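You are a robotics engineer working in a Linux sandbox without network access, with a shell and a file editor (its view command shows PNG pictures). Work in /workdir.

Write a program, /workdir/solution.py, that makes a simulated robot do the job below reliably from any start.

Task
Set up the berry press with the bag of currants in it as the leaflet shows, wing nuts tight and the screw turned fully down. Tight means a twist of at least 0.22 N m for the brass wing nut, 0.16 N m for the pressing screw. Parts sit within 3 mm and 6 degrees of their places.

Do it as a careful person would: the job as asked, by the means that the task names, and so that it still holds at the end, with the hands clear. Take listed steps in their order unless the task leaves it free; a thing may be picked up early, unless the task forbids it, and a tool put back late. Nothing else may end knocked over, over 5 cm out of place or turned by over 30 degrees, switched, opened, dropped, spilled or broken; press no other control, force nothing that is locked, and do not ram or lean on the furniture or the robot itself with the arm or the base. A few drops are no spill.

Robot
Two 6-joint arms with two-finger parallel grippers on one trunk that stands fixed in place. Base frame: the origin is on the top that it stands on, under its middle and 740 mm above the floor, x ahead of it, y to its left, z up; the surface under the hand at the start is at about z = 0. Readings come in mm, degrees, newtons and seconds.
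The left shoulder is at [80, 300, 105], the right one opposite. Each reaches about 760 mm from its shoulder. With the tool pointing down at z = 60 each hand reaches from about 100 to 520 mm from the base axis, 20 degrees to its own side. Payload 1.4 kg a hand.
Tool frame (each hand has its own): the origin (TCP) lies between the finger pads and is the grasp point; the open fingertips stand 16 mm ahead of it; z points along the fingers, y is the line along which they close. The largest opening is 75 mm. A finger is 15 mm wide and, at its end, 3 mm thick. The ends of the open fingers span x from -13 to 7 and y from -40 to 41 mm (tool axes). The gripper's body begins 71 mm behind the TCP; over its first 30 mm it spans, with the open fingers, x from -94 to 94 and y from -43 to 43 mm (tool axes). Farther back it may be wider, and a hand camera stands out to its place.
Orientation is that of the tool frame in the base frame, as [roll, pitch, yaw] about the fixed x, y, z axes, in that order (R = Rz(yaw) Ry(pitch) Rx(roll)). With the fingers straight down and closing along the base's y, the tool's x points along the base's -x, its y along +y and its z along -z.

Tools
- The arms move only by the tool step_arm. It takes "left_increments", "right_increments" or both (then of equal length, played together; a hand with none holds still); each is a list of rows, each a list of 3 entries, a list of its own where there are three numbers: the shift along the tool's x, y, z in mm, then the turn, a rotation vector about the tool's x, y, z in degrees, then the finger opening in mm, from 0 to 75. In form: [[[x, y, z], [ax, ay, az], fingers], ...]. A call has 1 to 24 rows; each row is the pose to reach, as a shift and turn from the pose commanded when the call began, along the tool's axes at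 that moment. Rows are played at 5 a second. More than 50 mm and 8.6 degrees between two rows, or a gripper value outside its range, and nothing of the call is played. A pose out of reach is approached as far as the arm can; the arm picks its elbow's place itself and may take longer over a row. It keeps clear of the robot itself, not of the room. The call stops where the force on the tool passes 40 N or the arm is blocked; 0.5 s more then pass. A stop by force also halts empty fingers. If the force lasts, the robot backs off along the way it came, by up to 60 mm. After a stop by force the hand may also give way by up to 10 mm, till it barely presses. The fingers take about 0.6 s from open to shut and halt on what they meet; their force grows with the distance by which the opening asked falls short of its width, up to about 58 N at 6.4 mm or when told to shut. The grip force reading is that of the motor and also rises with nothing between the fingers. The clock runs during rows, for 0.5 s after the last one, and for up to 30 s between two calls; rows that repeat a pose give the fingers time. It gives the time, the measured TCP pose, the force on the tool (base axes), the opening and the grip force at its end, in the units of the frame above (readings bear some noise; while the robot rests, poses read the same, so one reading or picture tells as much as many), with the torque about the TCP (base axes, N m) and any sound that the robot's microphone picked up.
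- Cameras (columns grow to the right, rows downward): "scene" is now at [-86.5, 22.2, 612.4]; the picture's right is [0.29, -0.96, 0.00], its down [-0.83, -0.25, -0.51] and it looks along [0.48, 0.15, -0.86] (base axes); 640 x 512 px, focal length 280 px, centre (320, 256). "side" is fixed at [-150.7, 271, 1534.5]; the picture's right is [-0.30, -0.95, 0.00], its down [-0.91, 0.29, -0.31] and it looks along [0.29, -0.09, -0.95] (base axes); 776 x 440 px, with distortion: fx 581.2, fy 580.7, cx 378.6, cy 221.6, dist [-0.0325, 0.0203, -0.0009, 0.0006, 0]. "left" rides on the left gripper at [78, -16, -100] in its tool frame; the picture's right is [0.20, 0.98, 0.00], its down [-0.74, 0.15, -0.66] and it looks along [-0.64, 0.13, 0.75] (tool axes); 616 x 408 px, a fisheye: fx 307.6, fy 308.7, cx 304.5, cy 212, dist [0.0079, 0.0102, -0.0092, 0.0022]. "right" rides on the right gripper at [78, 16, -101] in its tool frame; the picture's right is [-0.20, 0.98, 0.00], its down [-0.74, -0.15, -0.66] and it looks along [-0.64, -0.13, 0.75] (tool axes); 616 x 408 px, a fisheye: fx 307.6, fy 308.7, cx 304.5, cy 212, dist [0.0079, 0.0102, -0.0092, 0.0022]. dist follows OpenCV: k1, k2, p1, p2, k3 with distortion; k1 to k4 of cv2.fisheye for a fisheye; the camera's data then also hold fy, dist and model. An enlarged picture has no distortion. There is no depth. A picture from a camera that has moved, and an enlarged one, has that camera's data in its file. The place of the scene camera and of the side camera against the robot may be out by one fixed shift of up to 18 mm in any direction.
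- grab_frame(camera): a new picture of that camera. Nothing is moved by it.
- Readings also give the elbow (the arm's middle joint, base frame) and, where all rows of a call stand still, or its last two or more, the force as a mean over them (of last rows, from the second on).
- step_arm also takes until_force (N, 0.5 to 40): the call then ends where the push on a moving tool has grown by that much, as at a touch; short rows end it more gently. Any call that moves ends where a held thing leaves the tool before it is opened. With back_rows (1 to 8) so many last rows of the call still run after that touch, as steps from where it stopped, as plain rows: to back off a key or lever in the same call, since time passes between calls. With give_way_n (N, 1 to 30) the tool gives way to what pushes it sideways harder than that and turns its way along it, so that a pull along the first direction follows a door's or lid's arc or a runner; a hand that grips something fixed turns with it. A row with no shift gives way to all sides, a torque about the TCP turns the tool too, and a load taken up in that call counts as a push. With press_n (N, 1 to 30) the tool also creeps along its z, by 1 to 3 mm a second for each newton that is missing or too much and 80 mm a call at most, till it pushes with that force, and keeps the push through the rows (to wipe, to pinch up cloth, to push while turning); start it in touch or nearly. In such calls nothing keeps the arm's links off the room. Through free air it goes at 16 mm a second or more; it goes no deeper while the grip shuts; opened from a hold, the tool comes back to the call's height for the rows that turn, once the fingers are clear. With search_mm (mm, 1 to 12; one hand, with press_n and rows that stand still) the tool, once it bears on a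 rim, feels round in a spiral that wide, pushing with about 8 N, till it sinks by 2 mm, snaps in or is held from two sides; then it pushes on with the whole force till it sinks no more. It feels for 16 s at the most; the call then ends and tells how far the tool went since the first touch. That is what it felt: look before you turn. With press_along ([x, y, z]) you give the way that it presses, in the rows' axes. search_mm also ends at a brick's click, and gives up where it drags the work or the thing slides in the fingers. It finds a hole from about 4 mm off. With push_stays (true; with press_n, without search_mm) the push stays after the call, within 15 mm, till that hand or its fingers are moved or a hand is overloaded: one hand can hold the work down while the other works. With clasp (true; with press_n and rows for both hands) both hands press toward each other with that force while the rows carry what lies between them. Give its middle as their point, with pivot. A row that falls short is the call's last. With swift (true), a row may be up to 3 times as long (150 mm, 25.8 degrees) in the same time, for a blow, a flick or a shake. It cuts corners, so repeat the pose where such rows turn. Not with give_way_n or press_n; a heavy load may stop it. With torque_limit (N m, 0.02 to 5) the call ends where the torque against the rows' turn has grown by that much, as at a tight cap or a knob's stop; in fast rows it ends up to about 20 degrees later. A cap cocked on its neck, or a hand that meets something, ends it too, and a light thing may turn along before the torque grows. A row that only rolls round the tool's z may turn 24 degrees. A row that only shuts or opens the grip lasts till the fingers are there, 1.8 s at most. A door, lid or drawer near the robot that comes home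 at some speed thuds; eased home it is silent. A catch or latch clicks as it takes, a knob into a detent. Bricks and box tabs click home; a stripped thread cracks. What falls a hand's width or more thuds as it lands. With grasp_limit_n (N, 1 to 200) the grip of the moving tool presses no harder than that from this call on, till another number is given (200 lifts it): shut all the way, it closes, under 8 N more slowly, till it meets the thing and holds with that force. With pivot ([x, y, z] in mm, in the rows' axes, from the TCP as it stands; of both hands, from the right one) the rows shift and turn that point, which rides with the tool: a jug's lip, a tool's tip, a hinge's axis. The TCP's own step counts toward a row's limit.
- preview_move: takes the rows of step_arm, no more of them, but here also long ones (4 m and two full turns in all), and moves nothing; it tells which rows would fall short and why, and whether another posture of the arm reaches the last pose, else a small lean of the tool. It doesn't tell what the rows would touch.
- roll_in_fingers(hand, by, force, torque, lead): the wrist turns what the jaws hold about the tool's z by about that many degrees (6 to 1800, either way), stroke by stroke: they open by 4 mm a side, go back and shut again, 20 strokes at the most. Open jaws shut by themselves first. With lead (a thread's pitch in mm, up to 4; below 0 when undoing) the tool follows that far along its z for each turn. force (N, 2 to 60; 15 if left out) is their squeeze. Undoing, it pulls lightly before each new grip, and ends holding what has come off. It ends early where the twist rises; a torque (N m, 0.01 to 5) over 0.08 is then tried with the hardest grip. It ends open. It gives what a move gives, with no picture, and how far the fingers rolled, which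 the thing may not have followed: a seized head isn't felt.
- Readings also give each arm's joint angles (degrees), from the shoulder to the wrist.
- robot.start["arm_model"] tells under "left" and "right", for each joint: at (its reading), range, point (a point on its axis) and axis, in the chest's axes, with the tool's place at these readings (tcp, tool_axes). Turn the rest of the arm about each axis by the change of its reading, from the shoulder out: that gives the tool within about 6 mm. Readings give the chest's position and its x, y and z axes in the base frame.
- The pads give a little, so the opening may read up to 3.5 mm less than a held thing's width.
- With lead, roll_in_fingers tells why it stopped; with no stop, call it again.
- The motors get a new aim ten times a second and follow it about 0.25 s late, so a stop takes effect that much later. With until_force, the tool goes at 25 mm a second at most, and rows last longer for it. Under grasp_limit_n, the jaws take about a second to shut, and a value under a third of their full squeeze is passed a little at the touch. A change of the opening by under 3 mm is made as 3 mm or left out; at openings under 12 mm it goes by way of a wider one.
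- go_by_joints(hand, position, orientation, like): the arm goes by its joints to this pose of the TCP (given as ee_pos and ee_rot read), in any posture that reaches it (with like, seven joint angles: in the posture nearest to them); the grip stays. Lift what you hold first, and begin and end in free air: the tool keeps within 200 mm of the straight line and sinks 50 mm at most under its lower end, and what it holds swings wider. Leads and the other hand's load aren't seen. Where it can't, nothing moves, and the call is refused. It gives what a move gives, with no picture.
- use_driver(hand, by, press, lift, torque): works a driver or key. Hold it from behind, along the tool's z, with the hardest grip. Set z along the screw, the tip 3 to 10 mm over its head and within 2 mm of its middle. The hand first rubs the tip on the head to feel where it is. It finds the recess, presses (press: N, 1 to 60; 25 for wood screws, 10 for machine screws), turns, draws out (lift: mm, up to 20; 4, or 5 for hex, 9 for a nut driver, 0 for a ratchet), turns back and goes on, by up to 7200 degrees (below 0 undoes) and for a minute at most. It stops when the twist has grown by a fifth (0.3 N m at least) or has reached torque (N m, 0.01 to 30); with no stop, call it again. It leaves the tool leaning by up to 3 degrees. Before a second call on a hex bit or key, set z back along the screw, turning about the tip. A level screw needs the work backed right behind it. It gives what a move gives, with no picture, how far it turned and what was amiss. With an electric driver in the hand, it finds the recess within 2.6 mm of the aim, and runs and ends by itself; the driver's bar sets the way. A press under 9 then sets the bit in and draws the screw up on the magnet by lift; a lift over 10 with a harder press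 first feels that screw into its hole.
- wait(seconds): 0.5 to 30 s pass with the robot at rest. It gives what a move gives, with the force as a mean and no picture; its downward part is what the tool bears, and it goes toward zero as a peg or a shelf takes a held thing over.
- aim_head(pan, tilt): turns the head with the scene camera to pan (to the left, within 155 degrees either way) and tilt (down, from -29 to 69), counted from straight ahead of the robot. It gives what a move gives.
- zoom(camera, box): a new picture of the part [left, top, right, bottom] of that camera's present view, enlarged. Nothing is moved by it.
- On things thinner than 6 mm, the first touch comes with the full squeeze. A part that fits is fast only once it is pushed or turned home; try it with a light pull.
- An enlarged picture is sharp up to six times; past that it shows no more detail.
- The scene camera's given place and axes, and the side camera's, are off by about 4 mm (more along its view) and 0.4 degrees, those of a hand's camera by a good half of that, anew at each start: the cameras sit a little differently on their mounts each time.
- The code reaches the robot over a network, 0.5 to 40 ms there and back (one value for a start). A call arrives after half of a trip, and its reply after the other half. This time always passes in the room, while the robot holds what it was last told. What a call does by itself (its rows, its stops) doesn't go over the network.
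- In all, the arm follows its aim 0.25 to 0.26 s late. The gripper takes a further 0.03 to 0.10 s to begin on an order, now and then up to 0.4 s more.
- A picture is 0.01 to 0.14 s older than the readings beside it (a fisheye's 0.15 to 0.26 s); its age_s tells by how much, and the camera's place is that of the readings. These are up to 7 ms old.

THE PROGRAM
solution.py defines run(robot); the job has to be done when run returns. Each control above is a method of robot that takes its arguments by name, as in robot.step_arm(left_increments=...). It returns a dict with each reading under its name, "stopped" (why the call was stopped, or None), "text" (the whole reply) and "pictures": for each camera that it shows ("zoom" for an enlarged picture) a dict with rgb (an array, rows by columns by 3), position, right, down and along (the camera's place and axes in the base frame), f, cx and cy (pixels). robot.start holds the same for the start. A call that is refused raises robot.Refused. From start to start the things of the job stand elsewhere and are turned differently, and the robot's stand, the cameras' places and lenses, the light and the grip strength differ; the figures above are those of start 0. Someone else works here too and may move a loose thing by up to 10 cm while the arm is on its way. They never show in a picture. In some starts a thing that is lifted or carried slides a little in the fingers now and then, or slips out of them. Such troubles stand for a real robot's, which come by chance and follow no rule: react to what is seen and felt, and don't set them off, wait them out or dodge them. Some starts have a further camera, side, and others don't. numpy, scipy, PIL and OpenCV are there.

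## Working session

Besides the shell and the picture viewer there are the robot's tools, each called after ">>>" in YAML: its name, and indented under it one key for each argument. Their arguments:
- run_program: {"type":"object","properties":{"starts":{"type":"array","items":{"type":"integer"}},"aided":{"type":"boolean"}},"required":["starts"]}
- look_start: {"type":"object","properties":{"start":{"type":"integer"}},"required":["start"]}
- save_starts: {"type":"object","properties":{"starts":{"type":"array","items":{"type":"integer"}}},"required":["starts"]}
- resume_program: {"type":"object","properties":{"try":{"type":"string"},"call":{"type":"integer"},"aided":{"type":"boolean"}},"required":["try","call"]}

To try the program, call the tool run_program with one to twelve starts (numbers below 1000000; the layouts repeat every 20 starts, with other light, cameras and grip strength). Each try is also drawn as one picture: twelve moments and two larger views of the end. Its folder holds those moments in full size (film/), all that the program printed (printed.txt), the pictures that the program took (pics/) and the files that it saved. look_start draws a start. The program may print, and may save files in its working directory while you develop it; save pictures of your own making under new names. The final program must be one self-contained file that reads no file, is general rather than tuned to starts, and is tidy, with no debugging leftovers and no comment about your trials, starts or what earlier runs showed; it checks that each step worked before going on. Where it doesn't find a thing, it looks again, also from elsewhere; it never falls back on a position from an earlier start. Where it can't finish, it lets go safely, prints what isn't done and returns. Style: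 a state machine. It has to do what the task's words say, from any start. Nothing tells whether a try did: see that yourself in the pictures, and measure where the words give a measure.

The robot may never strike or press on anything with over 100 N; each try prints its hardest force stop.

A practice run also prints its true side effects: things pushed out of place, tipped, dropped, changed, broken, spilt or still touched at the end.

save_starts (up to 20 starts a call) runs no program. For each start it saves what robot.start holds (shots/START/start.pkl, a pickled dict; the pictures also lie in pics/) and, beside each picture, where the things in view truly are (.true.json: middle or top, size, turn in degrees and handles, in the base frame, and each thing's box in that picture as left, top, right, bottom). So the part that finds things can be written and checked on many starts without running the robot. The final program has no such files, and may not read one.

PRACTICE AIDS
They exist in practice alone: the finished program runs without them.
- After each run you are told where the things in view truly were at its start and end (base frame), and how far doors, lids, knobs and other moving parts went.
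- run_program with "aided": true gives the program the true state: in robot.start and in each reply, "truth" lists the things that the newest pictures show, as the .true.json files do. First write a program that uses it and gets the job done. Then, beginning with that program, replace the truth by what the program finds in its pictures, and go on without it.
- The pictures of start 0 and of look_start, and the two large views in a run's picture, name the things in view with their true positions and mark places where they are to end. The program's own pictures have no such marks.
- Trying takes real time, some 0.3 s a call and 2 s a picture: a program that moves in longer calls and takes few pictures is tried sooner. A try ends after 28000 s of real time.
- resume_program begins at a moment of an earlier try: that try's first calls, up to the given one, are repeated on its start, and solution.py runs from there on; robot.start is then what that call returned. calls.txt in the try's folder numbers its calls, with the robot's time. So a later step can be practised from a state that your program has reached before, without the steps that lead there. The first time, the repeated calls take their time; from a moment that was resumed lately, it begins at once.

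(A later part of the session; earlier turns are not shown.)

```bash
cd /workdir/dev && cat src/c_vision.py src/d_belief.py
```

```text
# ---------------------------------------------------------------------------------- pictures

EDGE_BINS = 8
EDGE_CONTRAST = 0.05


def edge_maps(image, spread):
    """For each direction of an edge's normal, how clearly such an edge lies near each pixel."""
    gx, gy = (cv2.Sobel(image, cv2.CV_32F, *order, scale=0.25) for order in ((1, 0), (0, 1)))
    xx, yy, xy = (cv2.transform(a * b, np.ones((1, 3))) for a, b in ((gx, gx), (gy, gy), (gx, gy)))
    power, angle = cv2.magnitude(xx - yy, 2 * xy), cv2.phase(xx - yy, 2 * xy)
    strength = power / (power + EDGE_CONTRAST ** 2)
    disc = cv2.getStructuringElement(cv2.MORPH_ELLIPSE, (2 * spread + 1,) * 2)
    maps = np.stack([cv2.GaussianBlur(cv2.dilate(
        strength * np.maximum(np.cos(angle - np.float32(2 * np.pi * k / EDGE_BINS)), 0) ** 2, disc), (0, 0), 0.6 * spread)
        for k in range(EDGE_BINS)])
    return maps - 0.5 * maps.mean(0)


def edge_bin(normals):
    return np.round(np.arctan2(normals[..., 1], normals[..., 0]) * EDGE_BINS / np.pi).astype(int) % EDGE_BINS


class Picture:
    """A camera's picture. Points and poses given to it are in the camera's axes."""

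    def __init__(self, camera, data):
        self.camera, self.rgb = camera, data["rgb"]
        self.size = np.array(self.rgb.shape[1::-1])
        self.focal = np.array([data["f"], data.get("fy", data["f"])])
        self.centre = np.array([data["cx"], data["cy"]]) - 0.5
        self.fisheye = data["dist"] if data.get("model") == "fisheye" else None
        u, _, v = np.linalg.svd(np.array([data["right"], data["down"], data["along"]]).T)
        self.stated = shift(*data["position"])
        self.stated[:3, :3] = u @ v

    @cached_property
    def image(self):
        return cv2.GaussianBlur(np.sqrt(self.rgb.astype(np.float32) / 255), (0, 0), 0.7)

    @cached_property
    def edges(self):
        return edge_maps(self.image, 2)

    def project(self, points):
        if self.fisheye is None:
            return points[..., :2] / np.maximum(points[..., 2:], 1e-3) * self.focal + self.centre
        off_axis = norm(points[..., :2]) + 1e-9
        angle = np.arctan2(off_axis, points[..., 2])
        bent = angle * np.polyval([*self.fisheye[::-1], 1], np.minimum(angle ** 2, 2.5))
        return points[..., :2] * (bent / off_axis)[..., None] * self.focal + self.centre

    def shows(self, pixels, border=5):
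        return ((pixels > border) & (pixels < self.size - 1 - border)).all(-1)

    def motion(self, pose, points):
        """How far each point of a body moves in the picture with each number of the body's twist."""
        steps = apply(pose @ twist(np.eye(6) * 0.01), points)
        return np.moveaxis(self.project(steps) - self.project(apply(pose, points)), 0, -1) / 0.01

    def crossings(self, pixels, normals, reach):
        """Along each normal, the offsets of the edges that cross it and how clear they are."""
        offsets = np.arange(-reach - 2, reach + 3.0)
        profile = 0
        for aside in (-1.5, 0, 1.5):
            line = (pixels + aside * normals[:, ::-1] * (1, -1))[:, None] + normals[:, None] * offsets[:, None]
            profile = profile + cv2.remap(self.image, line.astype(np.float32), None, cv2.INTER_LINEAR,
                                          borderMode=cv2.BORDER_REPLICATE) / 3
        slope = norm(profile[:, 2:] - profile[:, :-2])
        before, at, after = slope[:, :-2], slope[:, 1:-1], slope[:, 2:]
        peak = (at > before) & (at >= after)
        return (offsets[2:-2] + peak * 0.5 * (before - after) / np.minimum(before - 2 * at + after, -1e-9),
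                peak * at ** 2 / (at ** 2 + EDGE_CONTRAST ** 2))


def hidden(points, bodies):
    """Which points the bodies, pairs of a shape and its pose, hide from an eye at the origin."""
    result = np.zeros(len(points), bool)
    ranges = norm(points)
    rays = (points / ranges[:, None]).astype(np.float32)
    for shape, pose in bodies:
        near = np.flatnonzero(~result & (norm(np.cross(rays, apply(pose, [shape.centre]))) < shape.radius))
        if not len(near):
            continue
        corners, normals = apply(pose, shape.corners), shape.normals @ pose[:3, :3].T
        heights = (corners[shape.faces[:, 0]] * normals).sum(1)
        facing = np.flatnonzero(heights < 0)
        a, b, c = corners[shape.faces[facing]].swapaxes(0, 1)
        ray, face = np.nonzero(np.logical_and.reduce(
            [rays[near] @ np.cross(u, v).T.astype(np.float32) <= 0 for u, v in ((a, b), (b, c), (c, a))]))
        ray, face = near[ray], facing[face]
        slant = np.minimum((rays[ray] * normals[face]).sum(1), -1e-9)
        behind = ranges[ray] - heights[face] / slant
        result[ray[(behind > 0.4) & (behind * -slant > 0.05)]] = True
    return result


def behind_balls(points, centres, radii):
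    ranges = norm(points)[:, None]
    along = points @ centres.T / ranges
    return ((norm(centres) ** 2 - along ** 2 < radii ** 2) & (along > 0) & (along < ranges)).any(1)


def outline(shape, pose, spacing):
    """Points of a body's creases and contours that an eye at the origin sees, and their tangents."""
    eye = inv(pose)[:3, 3]
    facing = ((eye - shape.corners[shape.faces[:, 0]]) * shape.normals).sum(1) > 0
    first, second = facing[shape.edges[:, 2]], facing[shape.edges[:, 3]]
    start, end = shape.corners[shape.edges[(first != second) | (first & (shape.edges[:, 4] > 0)), :2]].swapaxes(0, 1)
    rays = (start + end) / 2 - eye
    lengths = norm(np.cross(end - start, rays)) / norm(rays) + 1e-9
    total = np.r_[0, np.cumsum(lengths)]
    marks = np.arange(spacing / 2, total[-1], spacing)
    edge = np.searchsorted(total, marks) - 1
    tangents = (end - start)[edge]
    points = start[edge] + tangents * ((marks - total[edge]) / lengths[edge])[:, None]
    seen = ~hidden(apply(pose, points), [(shape, pose)])
    return points[seen], (tangents / norm(tangents)[:, None])[seen]


@dataclass
class Match:
    """A body's pose in a picture, the information on its twist, and the share of its edges that were found."""
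    pose: np.ndarray
    information: np.ndarray
    quality: float
    points: int


class Fit:
    """Fits a shape to a picture, near an expected pose with a given covariance of its twist."""

    def __init__(self, picture, shape, pose, covariance, covered):
        self.picture, self.shape, self.pose, self.covered = picture, shape, pose, covered
        self.covariance = covariance + 1e-6 * np.eye(6)
        distance = norm(apply(pose, [shape.centre]))[0]
        self.spacing = max(2.5 * distance / picture.focal[0], shape.radius / 45)

    def trace(self, pose):
        """The visible edge points, their pixels and their normals in the picture."""
        points, tangents = outline(self.shape, pose, self.spacing)
        seen = apply(pose, points)
        pixels = self.picture.project(seen)
        keep = self.picture.shows(pixels) & (seen[:, 2] > 15)
        keep[keep] = ~self.covered(seen[keep])
        along = self.picture.project(apply(pose, (points + 0.05 * tangents)[keep])) - pixels[keep]
        return points[keep], pixels[keep], along[:, ::-1] * (-1, 1) / (norm(along)[:, None] + 1e-12)

    def guesses(self):
        """The best twists on a lattice over the ways in which the body's picture is uncertain."""
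        points, pixels, normals = self.trace(self.pose)
        if len(points) < 12:
            return []
        some = slice(None, None, len(points) // 150 + 1)
        points, pixels, normals = points[some], pixels[some], normals[some]
        root = np.linalg.cholesky(self.covariance)
        motion = self.picture.motion(self.pose, points) @ root
        _, spreads, modes = np.linalg.svd(np.einsum("ni,nij->nj", normals, motion) / np.sqrt(len(points)), False)
        if spreads[0] < 1:
            return [np.zeros(6)]
        step = 1.5
        while np.prod(2 * np.round(3.2 * spreads / step) + 1) > 30000:
            step *= 1.15
        counts = np.round(3.2 * spreads / step)
        lattice = np.stack(np.meshgrid(*[np.arange(-n, n + 1) * step / s for n, s in zip(counts, spreads + 1e-9)]), -1)
        lattice = lattice.reshape(-1, 6)
        lattice = lattice[norm(lattice) < 4]
        moved = (lattice @ modes).astype(np.float32) @ motion.reshape(-1, 6).T.astype(np.float32)
        moved = np.clip(moved.reshape(len(lattice), -1, 2) + (pixels + 0.5).astype(np.float32), 0, self.picture.size - 1)
        moved = moved.astype(np.int32)
        scores = self.picture.edges[edge_bin(normals), moved[..., 1], moved[..., 0]].mean(1) - 0.003 * norm(lattice) ** 2
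        found, least = [], scores.max() - 0.06
        while len(found) < 3 and scores.max() > least:
            best = lattice[scores.argmax()]
            found.append(root @ (best @ modes))
            scores[norm((lattice - best) * spreads) < 2.5 * step] = -1
        return found

    def refine(self, guess):
        prior = np.linalg.inv(self.covariance)
        for widths in ((3, 2), (1.4, 1), (0.8, 0.8)):
            pose = self.pose @ twist(guess)
            points, pixels, normals = self.trace(pose)
            if len(points) < 12:
                return None
            slopes = np.einsum("ni,nij->nj", normals, self.picture.motion(pose, points))
            offsets, clarity = self.picture.crossings(pixels, normals, int(3 * widths[0] + 2))
            change = np.zeros(6)
            for width in np.repeat(widths, 4):
                misses = offsets - (slopes @ change)[:, None]
                votes = clarity * np.exp(-0.5 * (misses / width) ** 2)
                weights = 1 / (votes.sum(1) + 0.15) / max(width, 1) ** 2
                information = slopes.T @ (slopes * (weights * votes.sum(1))[:, None])
                pull = slopes.T @ (weights * (votes * misses).sum(1))
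                change += np.linalg.solve(information + prior, pull - prior @ (guess + change))
            guess = untwist(inv(self.pose) @ pose @ twist(change))
        unbiased = np.linalg.solve(information + 0.05 * np.eye(6), prior @ guess)
        quality = (clarity * (abs(misses) < 1.2)).max(1).mean()
        return Match(self.pose @ twist(guess + unbiased), information, quality, len(points))

    def best(self):
        matches = filter(None, map(self.refine, self.guesses()))
        return max(matches, key=lambda match: match.quality, default=None)


COLOURS = ("green", "purple", "brass", "dark", "steel", "pale")


def colour_maps(rgb):
    """How much each pixel has of each colour, judged against the wood of the table."""
    red, green, blue = np.moveaxis(np.log(cv2.blur(rgb, (3, 3)) + np.float32(8)), -1, 0)
    tints = np.stack([green - red, blue - green, (red + green + blue) / 3])
    wood = (abs(tints[:2] + 0.3) < 0.2).all(0)
    if wood.any():
        wood &= tints[2] >= np.percentile(tints[2][wood], 40)
        tints -= np.median(tints[:, wood], 1)[:, None, None]
    greener, bluer, lighter = tints
    excess = (greener - 0.35, np.minimum(bluer - greener, bluer) - 0.14, -bluer - 0.33,
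              np.minimum(-lighter - 0.3, 0.22 - greener),
              np.minimum.reduce([-lighter - 0.1, greener + bluer - 0.08, 0.4 - greener]),
              np.minimum.reduce([greener - 0.12, bluer - 0.1, lighter + 0.4]))
    return np.clip(0.5 + 6 * np.stack(excess), 0, 1)


@cache
def template(kind, rest, bearing, height):
    """Edge points, their tangents and surface points of a thing at rest, seen from a direction."""
    shape, pose = kind.shape, centred(kind, rest)
    eye = turn(Z, bearing) @ turn(Y, -height) @ shift(600)
    points, tangents = outline(shape, inv(eye) @ pose, shape.radius / 15)
    surface = shape.cloud(shape.radius / 6)
    surface = surface[~hidden(apply(inv(eye) @ pose, surface), [(shape, inv(eye) @ pose)])]
    some, few = (np.linspace(0, len(rows) - 1, count).astype(int) for rows, count in ((points, 72), (surface, 24)))
    return np.vstack([apply(pose, points[some]), apply(pose, points[some] + tangents[some]), apply(pose, surface[few])])


def centred(kind, rest):
    """The pose of a thing that lies on the table with its middle over the origin."""
    middle = apply(kind.rests[rest], [kind.shape.centre])[0]
    return shift(-middle[0], -middle[1]) @ kind.rests[rest]


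class TopView:
    """A picture laid flat on the table, in which things are sought at every place and turn within a square."""
    SIZE, LEVEL, CELL, STEP = 528, 15, 120, 4
    FULL, UNSEEN = 100, 22

    def __init__(self, picture, eye, covered, centre, reach, margin):
        self.picture, self.eye, self.centre, self.reach = picture, eye[:3, 3], np.array(centre[:2]), reach
        self.corner, self.pixel = self.centre - reach - margin, 2 * (reach + margin) / self.SIZE
        axis = np.arange(self.SIZE) * self.pixel
        points = apply(inv(eye) @ shift(*self.corner, self.LEVEL), np.stack(np.meshgrid(axis, axis, [0]), -1)[:, :, 0])
        pixels = picture.project(points).astype(np.float32)
        edges = edge_maps(cv2.remap(picture.image, pixels, None, cv2.INTER_LINEAR), 3)
        colours = [cv2.remap(layer, pixels, None, cv2.INTER_LINEAR) for layer in colour_maps(picture.rgb)]
        self.maps = np.round(self.FULL * np.concatenate([edges, colours])).astype(np.int8)
        self.maps[:, ~picture.shows(pixels, 3)] = self.UNSEEN
        self.rays = points[2::5, 2::5].copy()
        self.hide(covered)

    def hide(self, covered):
        """Leave out what something else covers."""
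        unseen = covered(self.rays.reshape(-1, 3)).reshape(self.rays.shape[:2]).astype(np.uint8)
        unseen = cv2.resize(unseen, self.maps.shape[1:], interpolation=cv2.INTER_NEAREST)
        self.maps[:, cv2.dilate(unseen, np.ones((5, 5), np.uint8)) > 0] = self.UNSEEN

    def search(self, kind, rest):
        """Candidates for a thing, as pairs of a score and a pose."""
        count = int(np.ceil(2 * self.reach / self.CELL))
        offsets = (np.arange(count) + 0.5) * 2 * self.reach / count - self.reach
        found = []
        for offset in itertools.product(offsets, offsets):
            cell = self.centre + offset
            span = self.reach / count + kind.shape.radius
            low, high = (np.maximum((cell + side * span - self.corner) / self.pixel, 0).astype(int) for side in (-1, 1))
            colour = self.maps[EDGE_BINS + COLOURS.index(kind.colour or "dark"), low[1]:high[1], low[0]:high[0]]
            if (colour > 0.6 * self.FULL).sum() * self.pixel ** 2 > 0.05 * kind.shape.radius ** 2:
                found += self.search_cell(kind, rest, cell, self.reach / count)
        return found

    def search_cell(self, kind, rest, cell, reach):
        period = kind.period if abs(kind.rests[rest][2, 2]) > 0.999 else 360
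        yaws = np.linspace(0, period, int(period * min(kind.shape.radius, 100) / 400) + 1, endpoint=False)
        eye = self.eye - (*cell, 0)
        bearing, height = np.degrees([np.arctan2(eye[1], eye[0]), np.arctan2(eye[2], norm(eye[:2]))])
        points = apply(turn(Z, yaws), [template(kind, rest, round((bearing - yaw) / 20) * 20 % 360,
                                                round(height / 14) * 14) for yaw in yaws])
        scale = (eye[2] - self.LEVEL) / np.maximum(eye[2] - points[..., 2:], 30)
        flat = eye[:2] + (points[..., :2] - eye[:2]) * scale
        layers = np.full(points.shape[:2], EDGE_BINS + COLOURS.index(kind.colour or "dark"))
        layers[:, 72:144] = edge_bin((flat[:, 72:144] - flat[:, :72])[..., ::-1] * (-1, 1))
        steps = np.arange(-reach, reach + self.STEP, self.STEP)
        index = ((flat + cell - self.corner)[:, 72:, :, None] + scale[:, 72:, :, None] * steps) / self.pixel + 0.5
        index = np.clip(index, 0, self.SIZE - 1).astype(np.int32)
        rows = ((layers[:, 72:, None] * self.SIZE + index[:, :, 1]) * self.SIZE).astype(np.int32)
        scores = np.empty((len(yaws), len(steps), len(steps)))
        for k in range(len(yaws)):
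            values = self.maps.take(rows[k, :, None, :] + index[k, :, 0, :, None])
            edges, colour = (part.sum(0, np.int16) / (len(part) * self.FULL) for part in (values[:72], values[72:]))
            scores[k] = edges * (np.minimum(0.4 + colour, 1) if kind.colour else 1)
        found = []
        for _ in range(2):
            k, i, j = np.unravel_index(scores.argmax(), scores.shape)
            pose = shift(cell[0] + steps[i], cell[1] + steps[j]) @ turn(Z, yaws[k]) @ centred(kind, rest)
            found.append((scores[k, i, j], pose))
            scores[:, np.hypot(*np.ix_(steps - steps[i], steps - steps[j])) < 25] = -1
        return found


# ---------------------------------------------------------------------------------- the belief

ON_TOP = np.array([1, 1, 0, 0, 0, 1])
ARM_WANDER = np.array([0.9, 0.9, 0.9, 0.25, 0.25, 0.25])


@dataclass
class Place:
    """A thing's pose is its parent's, then the pivot, an uncertain twist about it, and the remainder."""
    parent: str
    pivot: np.ndarray
    remainder: np.ndarray


class Belief:
    """A Kalman filter over the errors of the arms and cameras and the places of the things.

    Methods that take a state also take a stack of states, which gives their derivatives.
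    """

    def __init__(self):
        self.state, self.covariance = np.zeros(0), np.zeros((0, 0))
        self.slots, self.places, self.joints = {}, {}, {}
        self.define("head shift", [11, 11, 11])
        self.define("head mount", [3, 3, 5, 0.4, 0.4, 0.4])
        for hand in SIDE:
            self.define(hand + " base", [4, 4, 4, 0.8, 0.8, 0.8], [0, 0, -3, 0, -0.8, 0])
            self.define(hand + " zeros", [1.5, 1.5, 1.5, 2.2, 2.2, 2.2])
            self.define(hand + " sag", [0, 0.06, 0.06, 0.3, 0.5, 0], [0, 0.1, 0.07, 0.4, 0.7, 0])
            self.define(hand + " wander", ARM_WANDER)
            self.define(hand + " mount", [1.8, 1.8, 3.5, 0.25, 0.25, 0.25])

    def define(self, key, sigmas, mean=0):
        if key not in self.slots:
            self.slots[key] = slice(len(self.state), len(self.state) + len(sigmas))
            self.state, self.covariance = np.pad(self.state, (0, len(sigmas))), np.pad(self.covariance, (0, len(sigmas)))
        slot = self.slots[key]
        self.state[slot] = mean
        self.covariance[slot] = self.covariance[:, slot] = 0
        self.loosen(key, sigmas)

    def loosen(self, key, sigmas):
        self.covariance[self.slots[key], self.slots[key]] += np.diag(np.square(sigmas))

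    def value(self, key, state=None):
        return (self.state if state is None else state)[..., self.slots[key]]

    def moved(self, hand, joints):
        """Take an arm's new joint readings. What was known of its small errors fades as it moves."""
        travel = norm(joints - self.joints.get(hand, joints))
        self.joints[hand] = joints
        if travel > 0.02:
            kept, slot = np.exp(-(travel + 1.5) / 30), self.slots[hand + " wander"]
            self.state[slot] *= kept
            self.covariance[slot] *= kept
            self.covariance[:, slot] *= kept
            self.loosen(hand + " wander", ARM_WANDER * np.sqrt(1 - kept ** 2))

    def base(self, hand, state=None):
        return shoulder(hand) @ shift(z=-105) @ twist(self.value(hand + " base", state)) @ shift(z=105)

    def joint_errors(self, hand, joints, state=None):
        return self.value(hand + " zeros", state) + self.value(hand + " sag", state) * gravity_torques(joints)

    def frames(self, hand, joints=None, state=None):
        """Where an arm's links and tool truly are at these joint readings."""
        joints = self.joints[hand] if joints is None else joints
        frames = links(self.base(hand, state), joints + self.joint_errors(hand, joints, state))
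        return frames[:-1] + [frames[-1] @ twist(self.value(hand + " wander", state))]

    def joints_for(self, hand, tool):
        """The joint readings at which the tool truly is at a pose."""
        true = solve(self.base(hand), tool @ inv(twist(self.value(hand + " wander"))))
        return true - self.joint_errors(hand, true - self.joint_errors(hand, true))

    def pose(self, name, state=None):
        """The pose of a hand's tool or of a thing, in the base frame."""
        if name == "table":
            return HERE
        if name in SIDE:
            return self.frames(name, state=state)[-1]
        place = self.places[name]
        return self.pose(place.parent, state) @ place.pivot @ twist(self.value(name, state)) @ place.remainder

    def relative(self, name, other):
        return inv(self.pose(other)) @ self.pose(name)

    def middle(self, name):
        return apply(self.pose(name), [kind_of(name).shape.centre])[0]

    @property
    def missing(self):
        return [name for name in THINGS if name not in self.places]

    def held_by(self, hand):
        return next((name for name, place in self.places.items() if place.parent == hand), None)

    def eye(self, picture, state=None):
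        """The true pose of the camera that has just taken this picture."""
        camera = picture.camera
        if camera == "scene":
            error = shift(*np.moveaxis(self.value("head shift", state), -1, 0))
            return error @ picture.stated @ twist(self.value("head mount", state))
        mount = inv(links(shoulder(camera), self.joints[camera])[-1]) @ picture.stated
        return self.pose(camera, state) @ mount @ twist(self.value(camera + " mount", state))

    def linearise(self, function):
        """A pose that depends on the state, and the derivative of its twist."""
        pose = function(self.state)
        varied = function(self.state + 1e-3 * np.eye(len(self.state)))
        return pose, untwist(inv(pose) @ varied).T / 1e-3

    def put(self, name, parent, pose, sigmas, about=None):
        """Start afresh with a thing at a pose on its parent, uncertain about a pivot in the parent's axes."""
        pivot = shift(*apply(pose, [kind_of(name).shape.centre])[0]) if about is None else about
        self.places[name] = Place(parent, pivot, inv(pivot) @ pose)
        self.define(name, sigmas)

    def hand_on(self, name, parent, pose, kept, sigmas, about=None):
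        """Give a thing a new parent. The twist from this pose on it is kept in part, and else settles to zero."""
        pivot = shift(*pose[:3, 3]) if about is None else about
        place = Place(parent, pivot, inv(pivot) @ pose)

        def offset(state):
            return untwist(inv(self.pose(parent, state) @ pivot) @ self.pose(name, state) @ inv(place.remainder)) * kept

        mean, slot = offset(self.state), self.slots[name]
        change = np.eye(len(self.state))
        change[slot] = (offset(self.state + 1e-3 * change) - mean).T / 1e-3
        self.state[slot], self.covariance = mean, change @ self.covariance @ change.T
        self.places[name] = place
        self.loosen(name, sigmas)

    def observe(self, slopes, miss, noise):
        gain = np.linalg.solve(slopes @ self.covariance @ slopes.T + noise, slopes @ self.covariance).T
        self.state = self.state + gain @ miss
        self.covariance = self.covariance - gain @ slopes @ self.covariance
        self.covariance = (self.covariance + self.covariance.T) / 2
```

```bash
cd /workdir/dev && cat src/e_planner.py
```

```text
# ---------------------------------------------------------------------------------- planning

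WIDE_OPEN = 75
TRAVEL_CLEARANCE = 12
TALLEST_PART = 92
LEANS = (-24, -12, 0, 8, 16, 24, 32, 40, 48, 56)


class Trouble(Exception):
    """Something did not go as it should."""


def park_joints(hand):
    return np.array([125 * SIDE[hand], 20, 75, 45, 0, 0.0])


@dataclass(frozen=True, eq=False)
class Grasp:
    """A way to hold a thing. The frame lies in the thing where the pads meet it, with y the closing line."""
    frame: np.ndarray
    lean: float
    width: float
    opening: float
    cost: float = 0
    round: bool = False
    rise: float = 1

    @cached_property
    def tool(self):
        """The tool's pose in the thing's axes. However it leans, the fingertips end in the frame's xy plane."""
        angle = np.radians(self.lean)
        lowest = 2.5 * np.cos(angle) + (10 * np.sin(angle) if angle > 0 else -7 * np.sin(angle))
        return self.frame @ shift(z=lowest) @ turn(Y, -self.lean) @ DOWN @ shift(1, 0, 2.5 - FINGERTIP)


@cache
def grasps_of(kind):
    """The grasps of a kind of thing, but for those that its symmetry adds."""
    def family(frame, width, spare, cost=0, leans=LEANS, **more):
        return [Grasp(frame, lean, width, min(width + 2 * spare, WIDE_OPEN), cost + (lean / 32) ** 2, **more)
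                for lean in leans]

    across, both_ways = turn(Z, 90), turn(Z, [90, -90])
    beside = across @ turn(Y, -90) @ shift(z=-4)
    if kind == "grid":
        grasps = family(shift(z=4) @ across, 10.6, 7)
        for way in both_ways:
            grasps += family(shift(23, 0, 7) @ way, 56.7, 7, 0.6) + family(shift(37.5, 0, 7) @ way, 27.7, 7, 0.8)
        return grasps
    if kind == "half":
        return [grasp for stave in (-2.5, -1.5, -0.5, 0.5, 1.5, 2.5) for way in both_ways for grasp in
                family(turn(Z, STAVE * stave) @ shift(56.2, 0, 79.5) @ way, 6.4, 8, 0.15 * stave ** 2)]
    if kind == "pin":
        return family(shift(z=70), 14.8, 7, round=True) + [
            grasp for way in turn(Z, [0, 180]) for grasp in family(shift(z=74) @ beside @ way, 14.8, 7, 1, round=True, rise=0)]
    if kind == "bag":
        return family(shift(z=58), 17, 10, round=True)
    if kind == "disc":
        return family(shift(z=11), 37, 8, round=True)
    if kind == "yoke":
        return [grasp for skew in (-28, -14, 0, 14, 28) for grasp in
                family(shift(z=3) @ turn(Z, 90 + skew), 33.8, 9, (skew / 28) ** 2, round=True)]
    if kind == "nut":
        grasps = [grasp for skew in (-24, 0, 24) for grasp in
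                  family(shift(z=2) @ turn(Z, skew), 21, 9, (skew / 24) ** 2, round=True)]
        return grasps + family(shift(z=6) @ across, 43, 7, 1.5)
    grasps = (family(shift(z=71), 23.8, 8, round=True)
              + family(shift(z=43) @ beside @ turn(Z, 180), 13.4, 8, 0.5, (40, 32, 24, 16, 0, -12), round=True, rise=0))
    for along, way in itertools.product((28, -28), turn(Z, [0, 180])):
        grasps += family(shift(along, -5, BAR_HEIGHT) @ turn(X, -90) @ way, 11.8, 8, 2, (0, 16, 32), round=True)
    return grasps


def symmetries(kind):
    return turn(Z, np.arange(0, 360, kind.period or 15))


class Room:
    """What one arm has to keep clear of: the things, the mast, the table, itself and the other arm, parked."""
    FAR = 25

    def __init__(self, belief, hand, without=(), above_all=False):
        self.belief, self.hand = belief, hand
        self.floor = TALLEST_PART if belief.missing and above_all else -2
        clouds = [MAST.cloud(8)]
        for name in belief.places:
            if name not in without and belief.places[name].parent not in SIDE:
                shape = kind_of(name).shape
                clouds.append(apply(belief.pose(name), shape.cloud(3 if shape.radius < 170 else 8)))
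        other, = set(SIDE) - {hand}
        centres, radii = balls_at(other, WIDE_OPEN, belief.frames(other, park_joints(other)))
        around = ball(1, HERE)[0][::4]
        clouds.append((centres[:, None] + radii[:, None, None] * around)[radii > 9].reshape(-1, 3))
        self.tree = cKDTree(np.vstack(clouds), balanced_tree=False, compact_nodes=False)

    def clearance(self, joints, gap, load=None):
        """The room that is left at each row of joints, beyond a margin that grows from fingertip to elbow."""
        frames = self.belief.frames(self.hand, joints)
        centres, radii = balls_at(self.hand, gap, frames)
        radii = radii + np.minimum(0.25 * radii, 6)
        if load is not None:
            centres = np.concatenate([centres, apply(frames[-1], load)], 1)
            radii = np.r_[radii, np.full(len(load), 3)]
        room = centres[..., 2] - radii - self.floor
        room[:, :10] = self.FAR
        for group in (radii < 8, (radii >= 8) & (radii < 30), radii >= 30):
            distance = self.tree.query(centres[:, group], distance_upper_bound=radii[group].max() + self.FAR)[0]
            room[:, group] = np.minimum(room[:, group], distance - radii[group])
        column, wrist = slice(0, 8), slice(17, None, 2)
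        own = norm(centres[:, column, None] - centres[:, None, wrist]) - radii[column, None] - radii[wrist]
        return np.minimum(np.minimum(room[:, 3:].min(1), own.min((1, 2))), self.FAR)

    def along(self, paths, counts, gap, load):
        """The least clearance on each path, tested so many times on each of its legs."""
        joints = np.concatenate([np.linspace(paths[:, k], paths[:, k + 1], count + 1, axis=1)[:, 1:]
                                 for k, count in enumerate(counts)], 1)
        return self.clearance(joints.reshape(-1, 6), gap, load).reshape(len(paths), -1).min(1)

    def escape(self, joints, gap, load):
        """Waypoints that lead up out of a tight place, and the clearance at the last."""
        random = np.random.default_rng(0)
        path, room = [joints], self.clearance(joints[None], gap, load)[0]
        while room < 1.5 * TRAVEL_CLEARANCE and len(path) < 9:
            tool = self.belief.frames(self.hand, path[-1])[-1]
            middle = shift(*(tool[:3, 3] if load is None else apply(tool, load).mean(0)))
            steps = random.normal(size=(90, 6)) * (8, 8, 5, 5, 5, 5) * random.uniform(0, 1, (90, 1)) + (0, 0, 22, 0, 0, 0)
            ends = self.belief.joints_for(self.hand, middle @ twist(steps) @ inv(middle) @ tool)
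            ends = ends[joint_room(ends) > min(joint_room(path[-1]), 4)]
            if not len(ends):
                break
            rooms = self.clearance(ends, gap, load)
            best = np.argsort(-rooms - 0.4 * np.minimum(joint_room(ends), 20) + 0.15 * norm(ends - path[-1]))[:20]
            legs = np.stack([np.tile(path[-1], (len(best), 1)), ends[best]], 1)
            best = best[self.along(legs, [6], gap, load) > min(room - 0.7, 5)]
            if not len(best):
                break
            path.append(ends[best[0]])
            room = rooms[best[0]]
        return path, room

    def route(self, goal, gap, load=None):
        """A way from where the arm is to the goal, as waypoints that lead out, across and in. Else None."""
        out, first = self.escape(self.belief.joints[self.hand], gap, load)
        back, last = self.escape(goal, gap, load)
        start, end, needed = out[-1], back[-1], min(first - 1, last - 1, TRAVEL_CLEARANCE)
        random = np.random.default_rng(0)
        count = 900
        shares = np.stack([random.uniform(-0.3, 0.4, count), random.uniform(0.6, 1.3, count)], 1).clip(0, 1)
        size = random.uniform(0, 1, (count, 1, 1))
        detours = random.normal((0, -18, 0, -8, 0, 0), (9, 12, 16, 18, 6, 6), (count, 2, 6)) * size * 1.6
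        detours[0] = 0
        vias = np.clip(start + shares[..., None] * (end - start) + detours, LOWEST + (8, 50, 35, 4, 8, 3), HIGHEST - 3)
        paths = np.concatenate([np.tile(start, (count, 1, 1)), vias, np.tile(end, (count, 1, 1))], 1)
        tips = links(HERE, paths)[-1][..., :3, 3]
        paths = paths[np.argsort((norm(np.diff(paths, axis=1)) + 0.15 * norm(np.diff(tips, axis=1))).sum(1))]
        for batch in np.split(paths, np.r_[1, 20:count:40]):
            for path in batch[self.along(batch, (3, 5, 3), gap, load) >= needed]:
                if self.along(path[None], (norm(np.diff(path, axis=0)) / 1.2).astype(int) + 1, gap, load)[0] >= needed:
                    return out[1:], list(path[1:]), back[-2::-1]
        return None


def joint_cost(joints):
    """How awkward a run of postures is; infinite where one is out of reach."""
    room = joint_room(joints).min(-1)
    strain = np.nan_to_num((joints[..., 4] / 70) ** 2 + (joints[..., 5] / 140) ** 2).mean(-1)
    return np.where(room > 3, strain + np.maximum(1 - room / 14, 0) ** 2 * 3, np.inf)


def back_off(tool, distance, rise=1):
    """The tool drawn back along its fingers, and as much upward as the rise says."""
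    way = np.multiply.outer(rise, (0, 0, 1)) - tool[..., :3, 2]
    return shift(*np.moveaxis(way / norm(way)[..., None] * distance, -1, 0)) @ tool


HOVER = 40


def stances(belief, hand, tracks, grasps, room=None):
    """The cost of holding a thing along each track, a run of its poses ending at rest, with each grasp."""
    tools = tracks[:, None] @ np.array([grasp.tool for grasp in grasps])[None, :, None]
    rest, rises = tools[:, :, -1:], [[grasp.rise] for grasp in grasps]
    joints = belief.joints_for(hand, np.concatenate(
        [tools, back_off(rest, HOVER / 2, rises), back_off(rest, HOVER, rises)], 2))
    costs = joint_cost(joints)
    costs[rest[:, :, 0, 2, 2] > -0.15] = np.inf
    if room is None:
        return costs
    checked = np.full(costs.shape, np.inf)
    for column, grasp in enumerate(grasps):
        rows = np.argsort(costs[:, column])[:10]
        rows = rows[np.isfinite(costs[rows, column])]
        if len(rows):
            held, empty = joints[rows, column, :-3], joints[rows, column, -3:]
            clearance = np.minimum(room.clearance(held.reshape(-1, 6), grasp.width).reshape(len(rows), -1).min(1),
                                   room.clearance(empty.reshape(-1, 6), grasp.opening).reshape(len(rows), -1).min(1))
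            checked[rows, column] = np.where(clearance > 0, costs[rows, column] + 3 / (1 + clearance), np.inf)
    return checked


@dataclass
class Move:
    """One carrying of a thing: the turn that names its pose for the grasp, and the pose in which it ends."""
    hand: str
    grasp: Grasp
    symmetry: np.ndarray
    seat: np.ndarray
    lift: float
    cost: float
    final: bool = True


def raised(poses, heights):
    """Tracks that come straight down on to each of the poses."""
    return shift(z=heights) @ poses[:, None]


def plan_move(belief, name, tracks, in_place, banned):
    """The best next move of a thing toward one of the tracks: straight there, or to a place to regrasp it."""
    kind, grasps = kind_of(name), grasps_of(name.split()[0])
    lift = 0 if in_place else 45 if belief.places[name].parent == "holder" else 25
    own = np.array([grasp.cost for grasp in grasps])
    turns = symmetries(kind)
    rooms = {hand: Room(belief, hand, [name]) for hand in SIDE}
    if in_place:
        turns = inv(belief.pose(name)) @ shift(*belief.pose(name)[:3, 3] - tracks[0, -1, :3, 3]) @ tracks[:, -1]
        turns = symmetries(kind)[[abs(wrap(yaw_of(symmetries(kind)) - yaw)).argmin() for yaw in yaw_of(turns)]]
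    starts = raised(belief.pose(name) @ turns, [lift, 0])
    picks = {hand: stances(belief, hand, starts, grasps, rooms[hand]) + own for hand in SIDE}
    for hand, grasp in banned:
        picks[hand][:, [other is grasp for other in grasps]] += 1.5

    def best(hand, tracks, places):
        totals = picks[hand].min(0) + places.min(0)
        column = totals.argmin()
        row = picks[hand][:, column].argmin()
        return Move(hand, grasps[column], turns[row], tracks[row if in_place else places[:, column].argmin(), -1],
                    lift, totals[column])

    blind = np.array([3 * (name == "bag" and grasp.lean > 32) for grasp in grasps])
    places = {hand: stances(belief, hand, tracks, grasps, rooms[hand]) + blind for hand in SIDE}
    choice = min((best(hand, tracks, places[hand]) for hand in SIDE), key=lambda move: move.cost)
    if choice.cost > 5.5 and not in_place:
        rests = free_spots(belief, name)
        stops = np.array([raised(rest @ turns, [25, 0]) for rest in rests])
        rough = {hand: stances(belief, hand, stops.reshape(-1, 2, 4, 4), grasps).reshape(len(rests), len(turns), -1).min(1)
                 for hand in SIDE}
        first = np.min([rough[hand] + picks[hand].min(0) for hand in SIDE], (0, 2))
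        second = np.min([rough[hand] + own + places[hand].min(0) for hand in SIDE], (0, 2))
        for stop in stops[np.argsort(first + second)[:8]]:
            there = {hand: stances(belief, hand, stop, grasps, rooms[hand]) for hand in SIDE}
            move = min((best(hand, stop, there[hand]) for hand in SIDE), key=lambda move: move.cost)
            onward = min((there[hand].min(0) + own + places[hand].min(0)).min() for hand in SIDE)
            move.cost, move.final = 2.5 + 0.5 * move.cost + onward, False
            choice = min(choice, move, key=lambda move: move.cost)
    return choice if np.isfinite(choice.cost) else None


def plan_rest(belief, name, hand, grasp):
    """A move that sets the held thing down on the table, or None."""
    rests = (free_spots(belief, name)[:, None] @ symmetries(kind_of(name))).reshape(-1, 4, 4)
    costs = stances(belief, hand, raised(rests, [25, 0]), [grasp], Room(belief, hand))[:, 0]
    return Move(hand, grasp, HERE, rests[costs.argmin()], 25, costs.min(), False) if np.isfinite(costs.min()) else None


def free_spots(belief, name):
    """Poses in which a thing could be set down on a clear part of the table."""
    kind, press = kind_of(name), belief.pose("press")
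    others = [apply(belief.pose(other), kind_of(other).shape.cloud(8))[:, :2] for other in belief.places if other != name]
    spots = np.array(list(itertools.product(range(120, 500, 50), range(-550, 551, 50))))
    spots = spots[abs(spots[:, 1] - press[1, 3]) < 500]
    clear = cKDTree(np.vstack(others + [MAST.cloud(8)[:, :2]])).query(spots)[0] > kind.shape.radius + 22
    spots = spots[clear][np.argsort(norm(spots[clear] - (250, 0)))[:24]]
    yaws = turn(Z, np.arange(0, 360 if tilt_of(kind.rests[0]) else kind.period or 1, 30))
    return (shift(*spots.T)[:, None] @ yaws @ centred(kind, 0)).reshape(-1, 4, 4)


def viewpoints(belief, hand, point, distance, wrist):
    """Joints from which a hand's camera looks at a point, the nearest to these two wrist angles first."""
    grid = np.array(list(itertools.product(range(0, 360, 15), range(0, 71, 10), range(-120, 121, 20)))).T
    aim = camera_mount(hand) + distance * np.array([-0.5, 0, 0.866])
    tools = shift(*point) @ turn(Z, grid[0]) @ turn(Y, -grid[1]) @ DOWN @ turn(Z, grid[2]) @ shift(*-aim)
    steep = apply(tools, [camera_mount(hand)])[:, 0, 2] > point[2] + 0.7 * distance
    joints = belief.joints_for(hand, tools[steep])
    joints = joints[joint_room(joints) > 6]
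    joints = joints[np.argsort(norm(joints[:, 4:] - wrist) + 0.2 * norm(joints - belief.joints[hand]))[:80]]
    return joints[Room(belief, hand, above_all=True).clearance(joints, WIDE_OPEN) >= Room.FAR] if len(joints) else joints


NUT_OPENING, ENTRY_HEIGHT = 54, 32
STIR_RADIUS, BAR_LEAD = 40, 20
MOST_STROKES, MOST_STIRS = 45, 70


@dataclass
class Turning:
    """How a hand goes round a thread: its tool's pose at bearing zero, and the torques met while it ran freely.

    With a radius the tool keeps its orientation and circles; without, it swings from the first bearing to the last.
    It comes and goes best near the bearing of entry.
    """
    hand: str
    tool: np.ndarray
    radius: float = 0
    first: float = 0
    last: float = 0
    entry: float = 0
    drags: list = field(default_factory=list)

    @property
    def drag(self):
        return np.clip(np.median(self.drags or [0.1]), 0.03, 0.2)

    def tools(self, centre, bearings):
        if self.radius:
            return centre @ turn(Z, bearings) @ shift(self.radius) @ turn(Z, -bearings) @ self.tool
        return centre @ turn(Z, bearings) @ self.tool

    def bearing(self, part, tool):
        frame = tool @ inv(self.tool)
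        if self.radius:
            return np.degrees(np.arctan2(*(frame[:2, 3] - part[:2, 3])[::-1]))
        return self.last + wrap(yaw_of(frame) - self.last)


def heading(hand, pose):
    return np.degrees(np.arctan2(*(pose[:2, 3] - shoulder(hand)[:2, 3])[::-1]))


def plan_strokes(belief, name, travel):
    """The hand and lean that swing farthest round a nut, all the way down."""
    centres = shift(*belief.pose(name)[:3, 3]) @ shift(z=[0, -travel])[:, None]
    options = []
    for hand in SIDE:
        room = Room(belief, hand, [name])
        bearings = heading(hand, centres[0, 0]) + np.arange(80, -81, -4)
        for lean in (24, 32, 40):
            turning = Turning(hand, Grasp(shift(z=4.5), lean, 0, 0).tool)
            joints = belief.joints_for(hand, turning.tools(centres, bearings))
            free = (joint_room(joints) > 5).all(0)
            if free.any():
                free[free] = (room.clearance(joints[:, free].reshape(-1, 6), NUT_OPENING).reshape(2, -1) > 0).all(0)
            for start, end in np.flatnonzero(np.diff(np.r_[0, free, 0])).reshape(-1, 2):
                options.append((min(4 * (end - start), 124) - lean / 2, start, end, bearings, turning))
    score, start, end, bearings, turning = max(options, key=lambda option: option[0], default=[0] * 5)
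    if score < 60:
        raise Trouble("no hand can swing round the nut")
    turning.first, turning.last = bearings[start], bearings[end - 1]
    above = belief.joints_for(turning.hand, turning.tools(centres[0] @ shift(z=ENTRY_HEIGHT), bearings[start:end]))
    turning.entry = bearings[start + joint_room(above).argmax()]
    return turning


def plan_stirring(belief, name, travel):
    """The hand and orientation with which the fingertips best go round with the screw's bar, all the way down."""
    centres = shift(*belief.pose(name)[:3, 3]) @ shift(z=[ENTRY_HEIGHT, -travel])[:, None]
    options = []
    for hand in SIDE:
        room = Room(belief, hand, [name])
        for aside, lean in itertools.product((0, -25, 25), (32, 40, 48)):
            forward = heading(hand, centres[0, 0]) + aside
            tool = turn(Z, forward) @ shift(5, 0, BAR_HEIGHT - 14) @ Grasp(HERE, lean, 0, 0).tool
            turning = Turning(hand, tool, STIR_RADIUS, entry=forward + 90)
            joints = belief.joints_for(hand, turning.tools(centres, np.arange(0, 360, 30))).reshape(-1, 6)
            cost = joint_cost(joints) + (lean / 40) ** 2 + norm(centres[0, 0, :2, 3] - shoulder(hand)[:2, 3]) / 300
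            if np.isfinite(cost) and room.clearance(joints, 0).min() > 3:
                options.append((cost, turning))
    if not options:
        raise Trouble("no hand can go round with the screw")
    return min(options, key=lambda option: option[0])[1]
```

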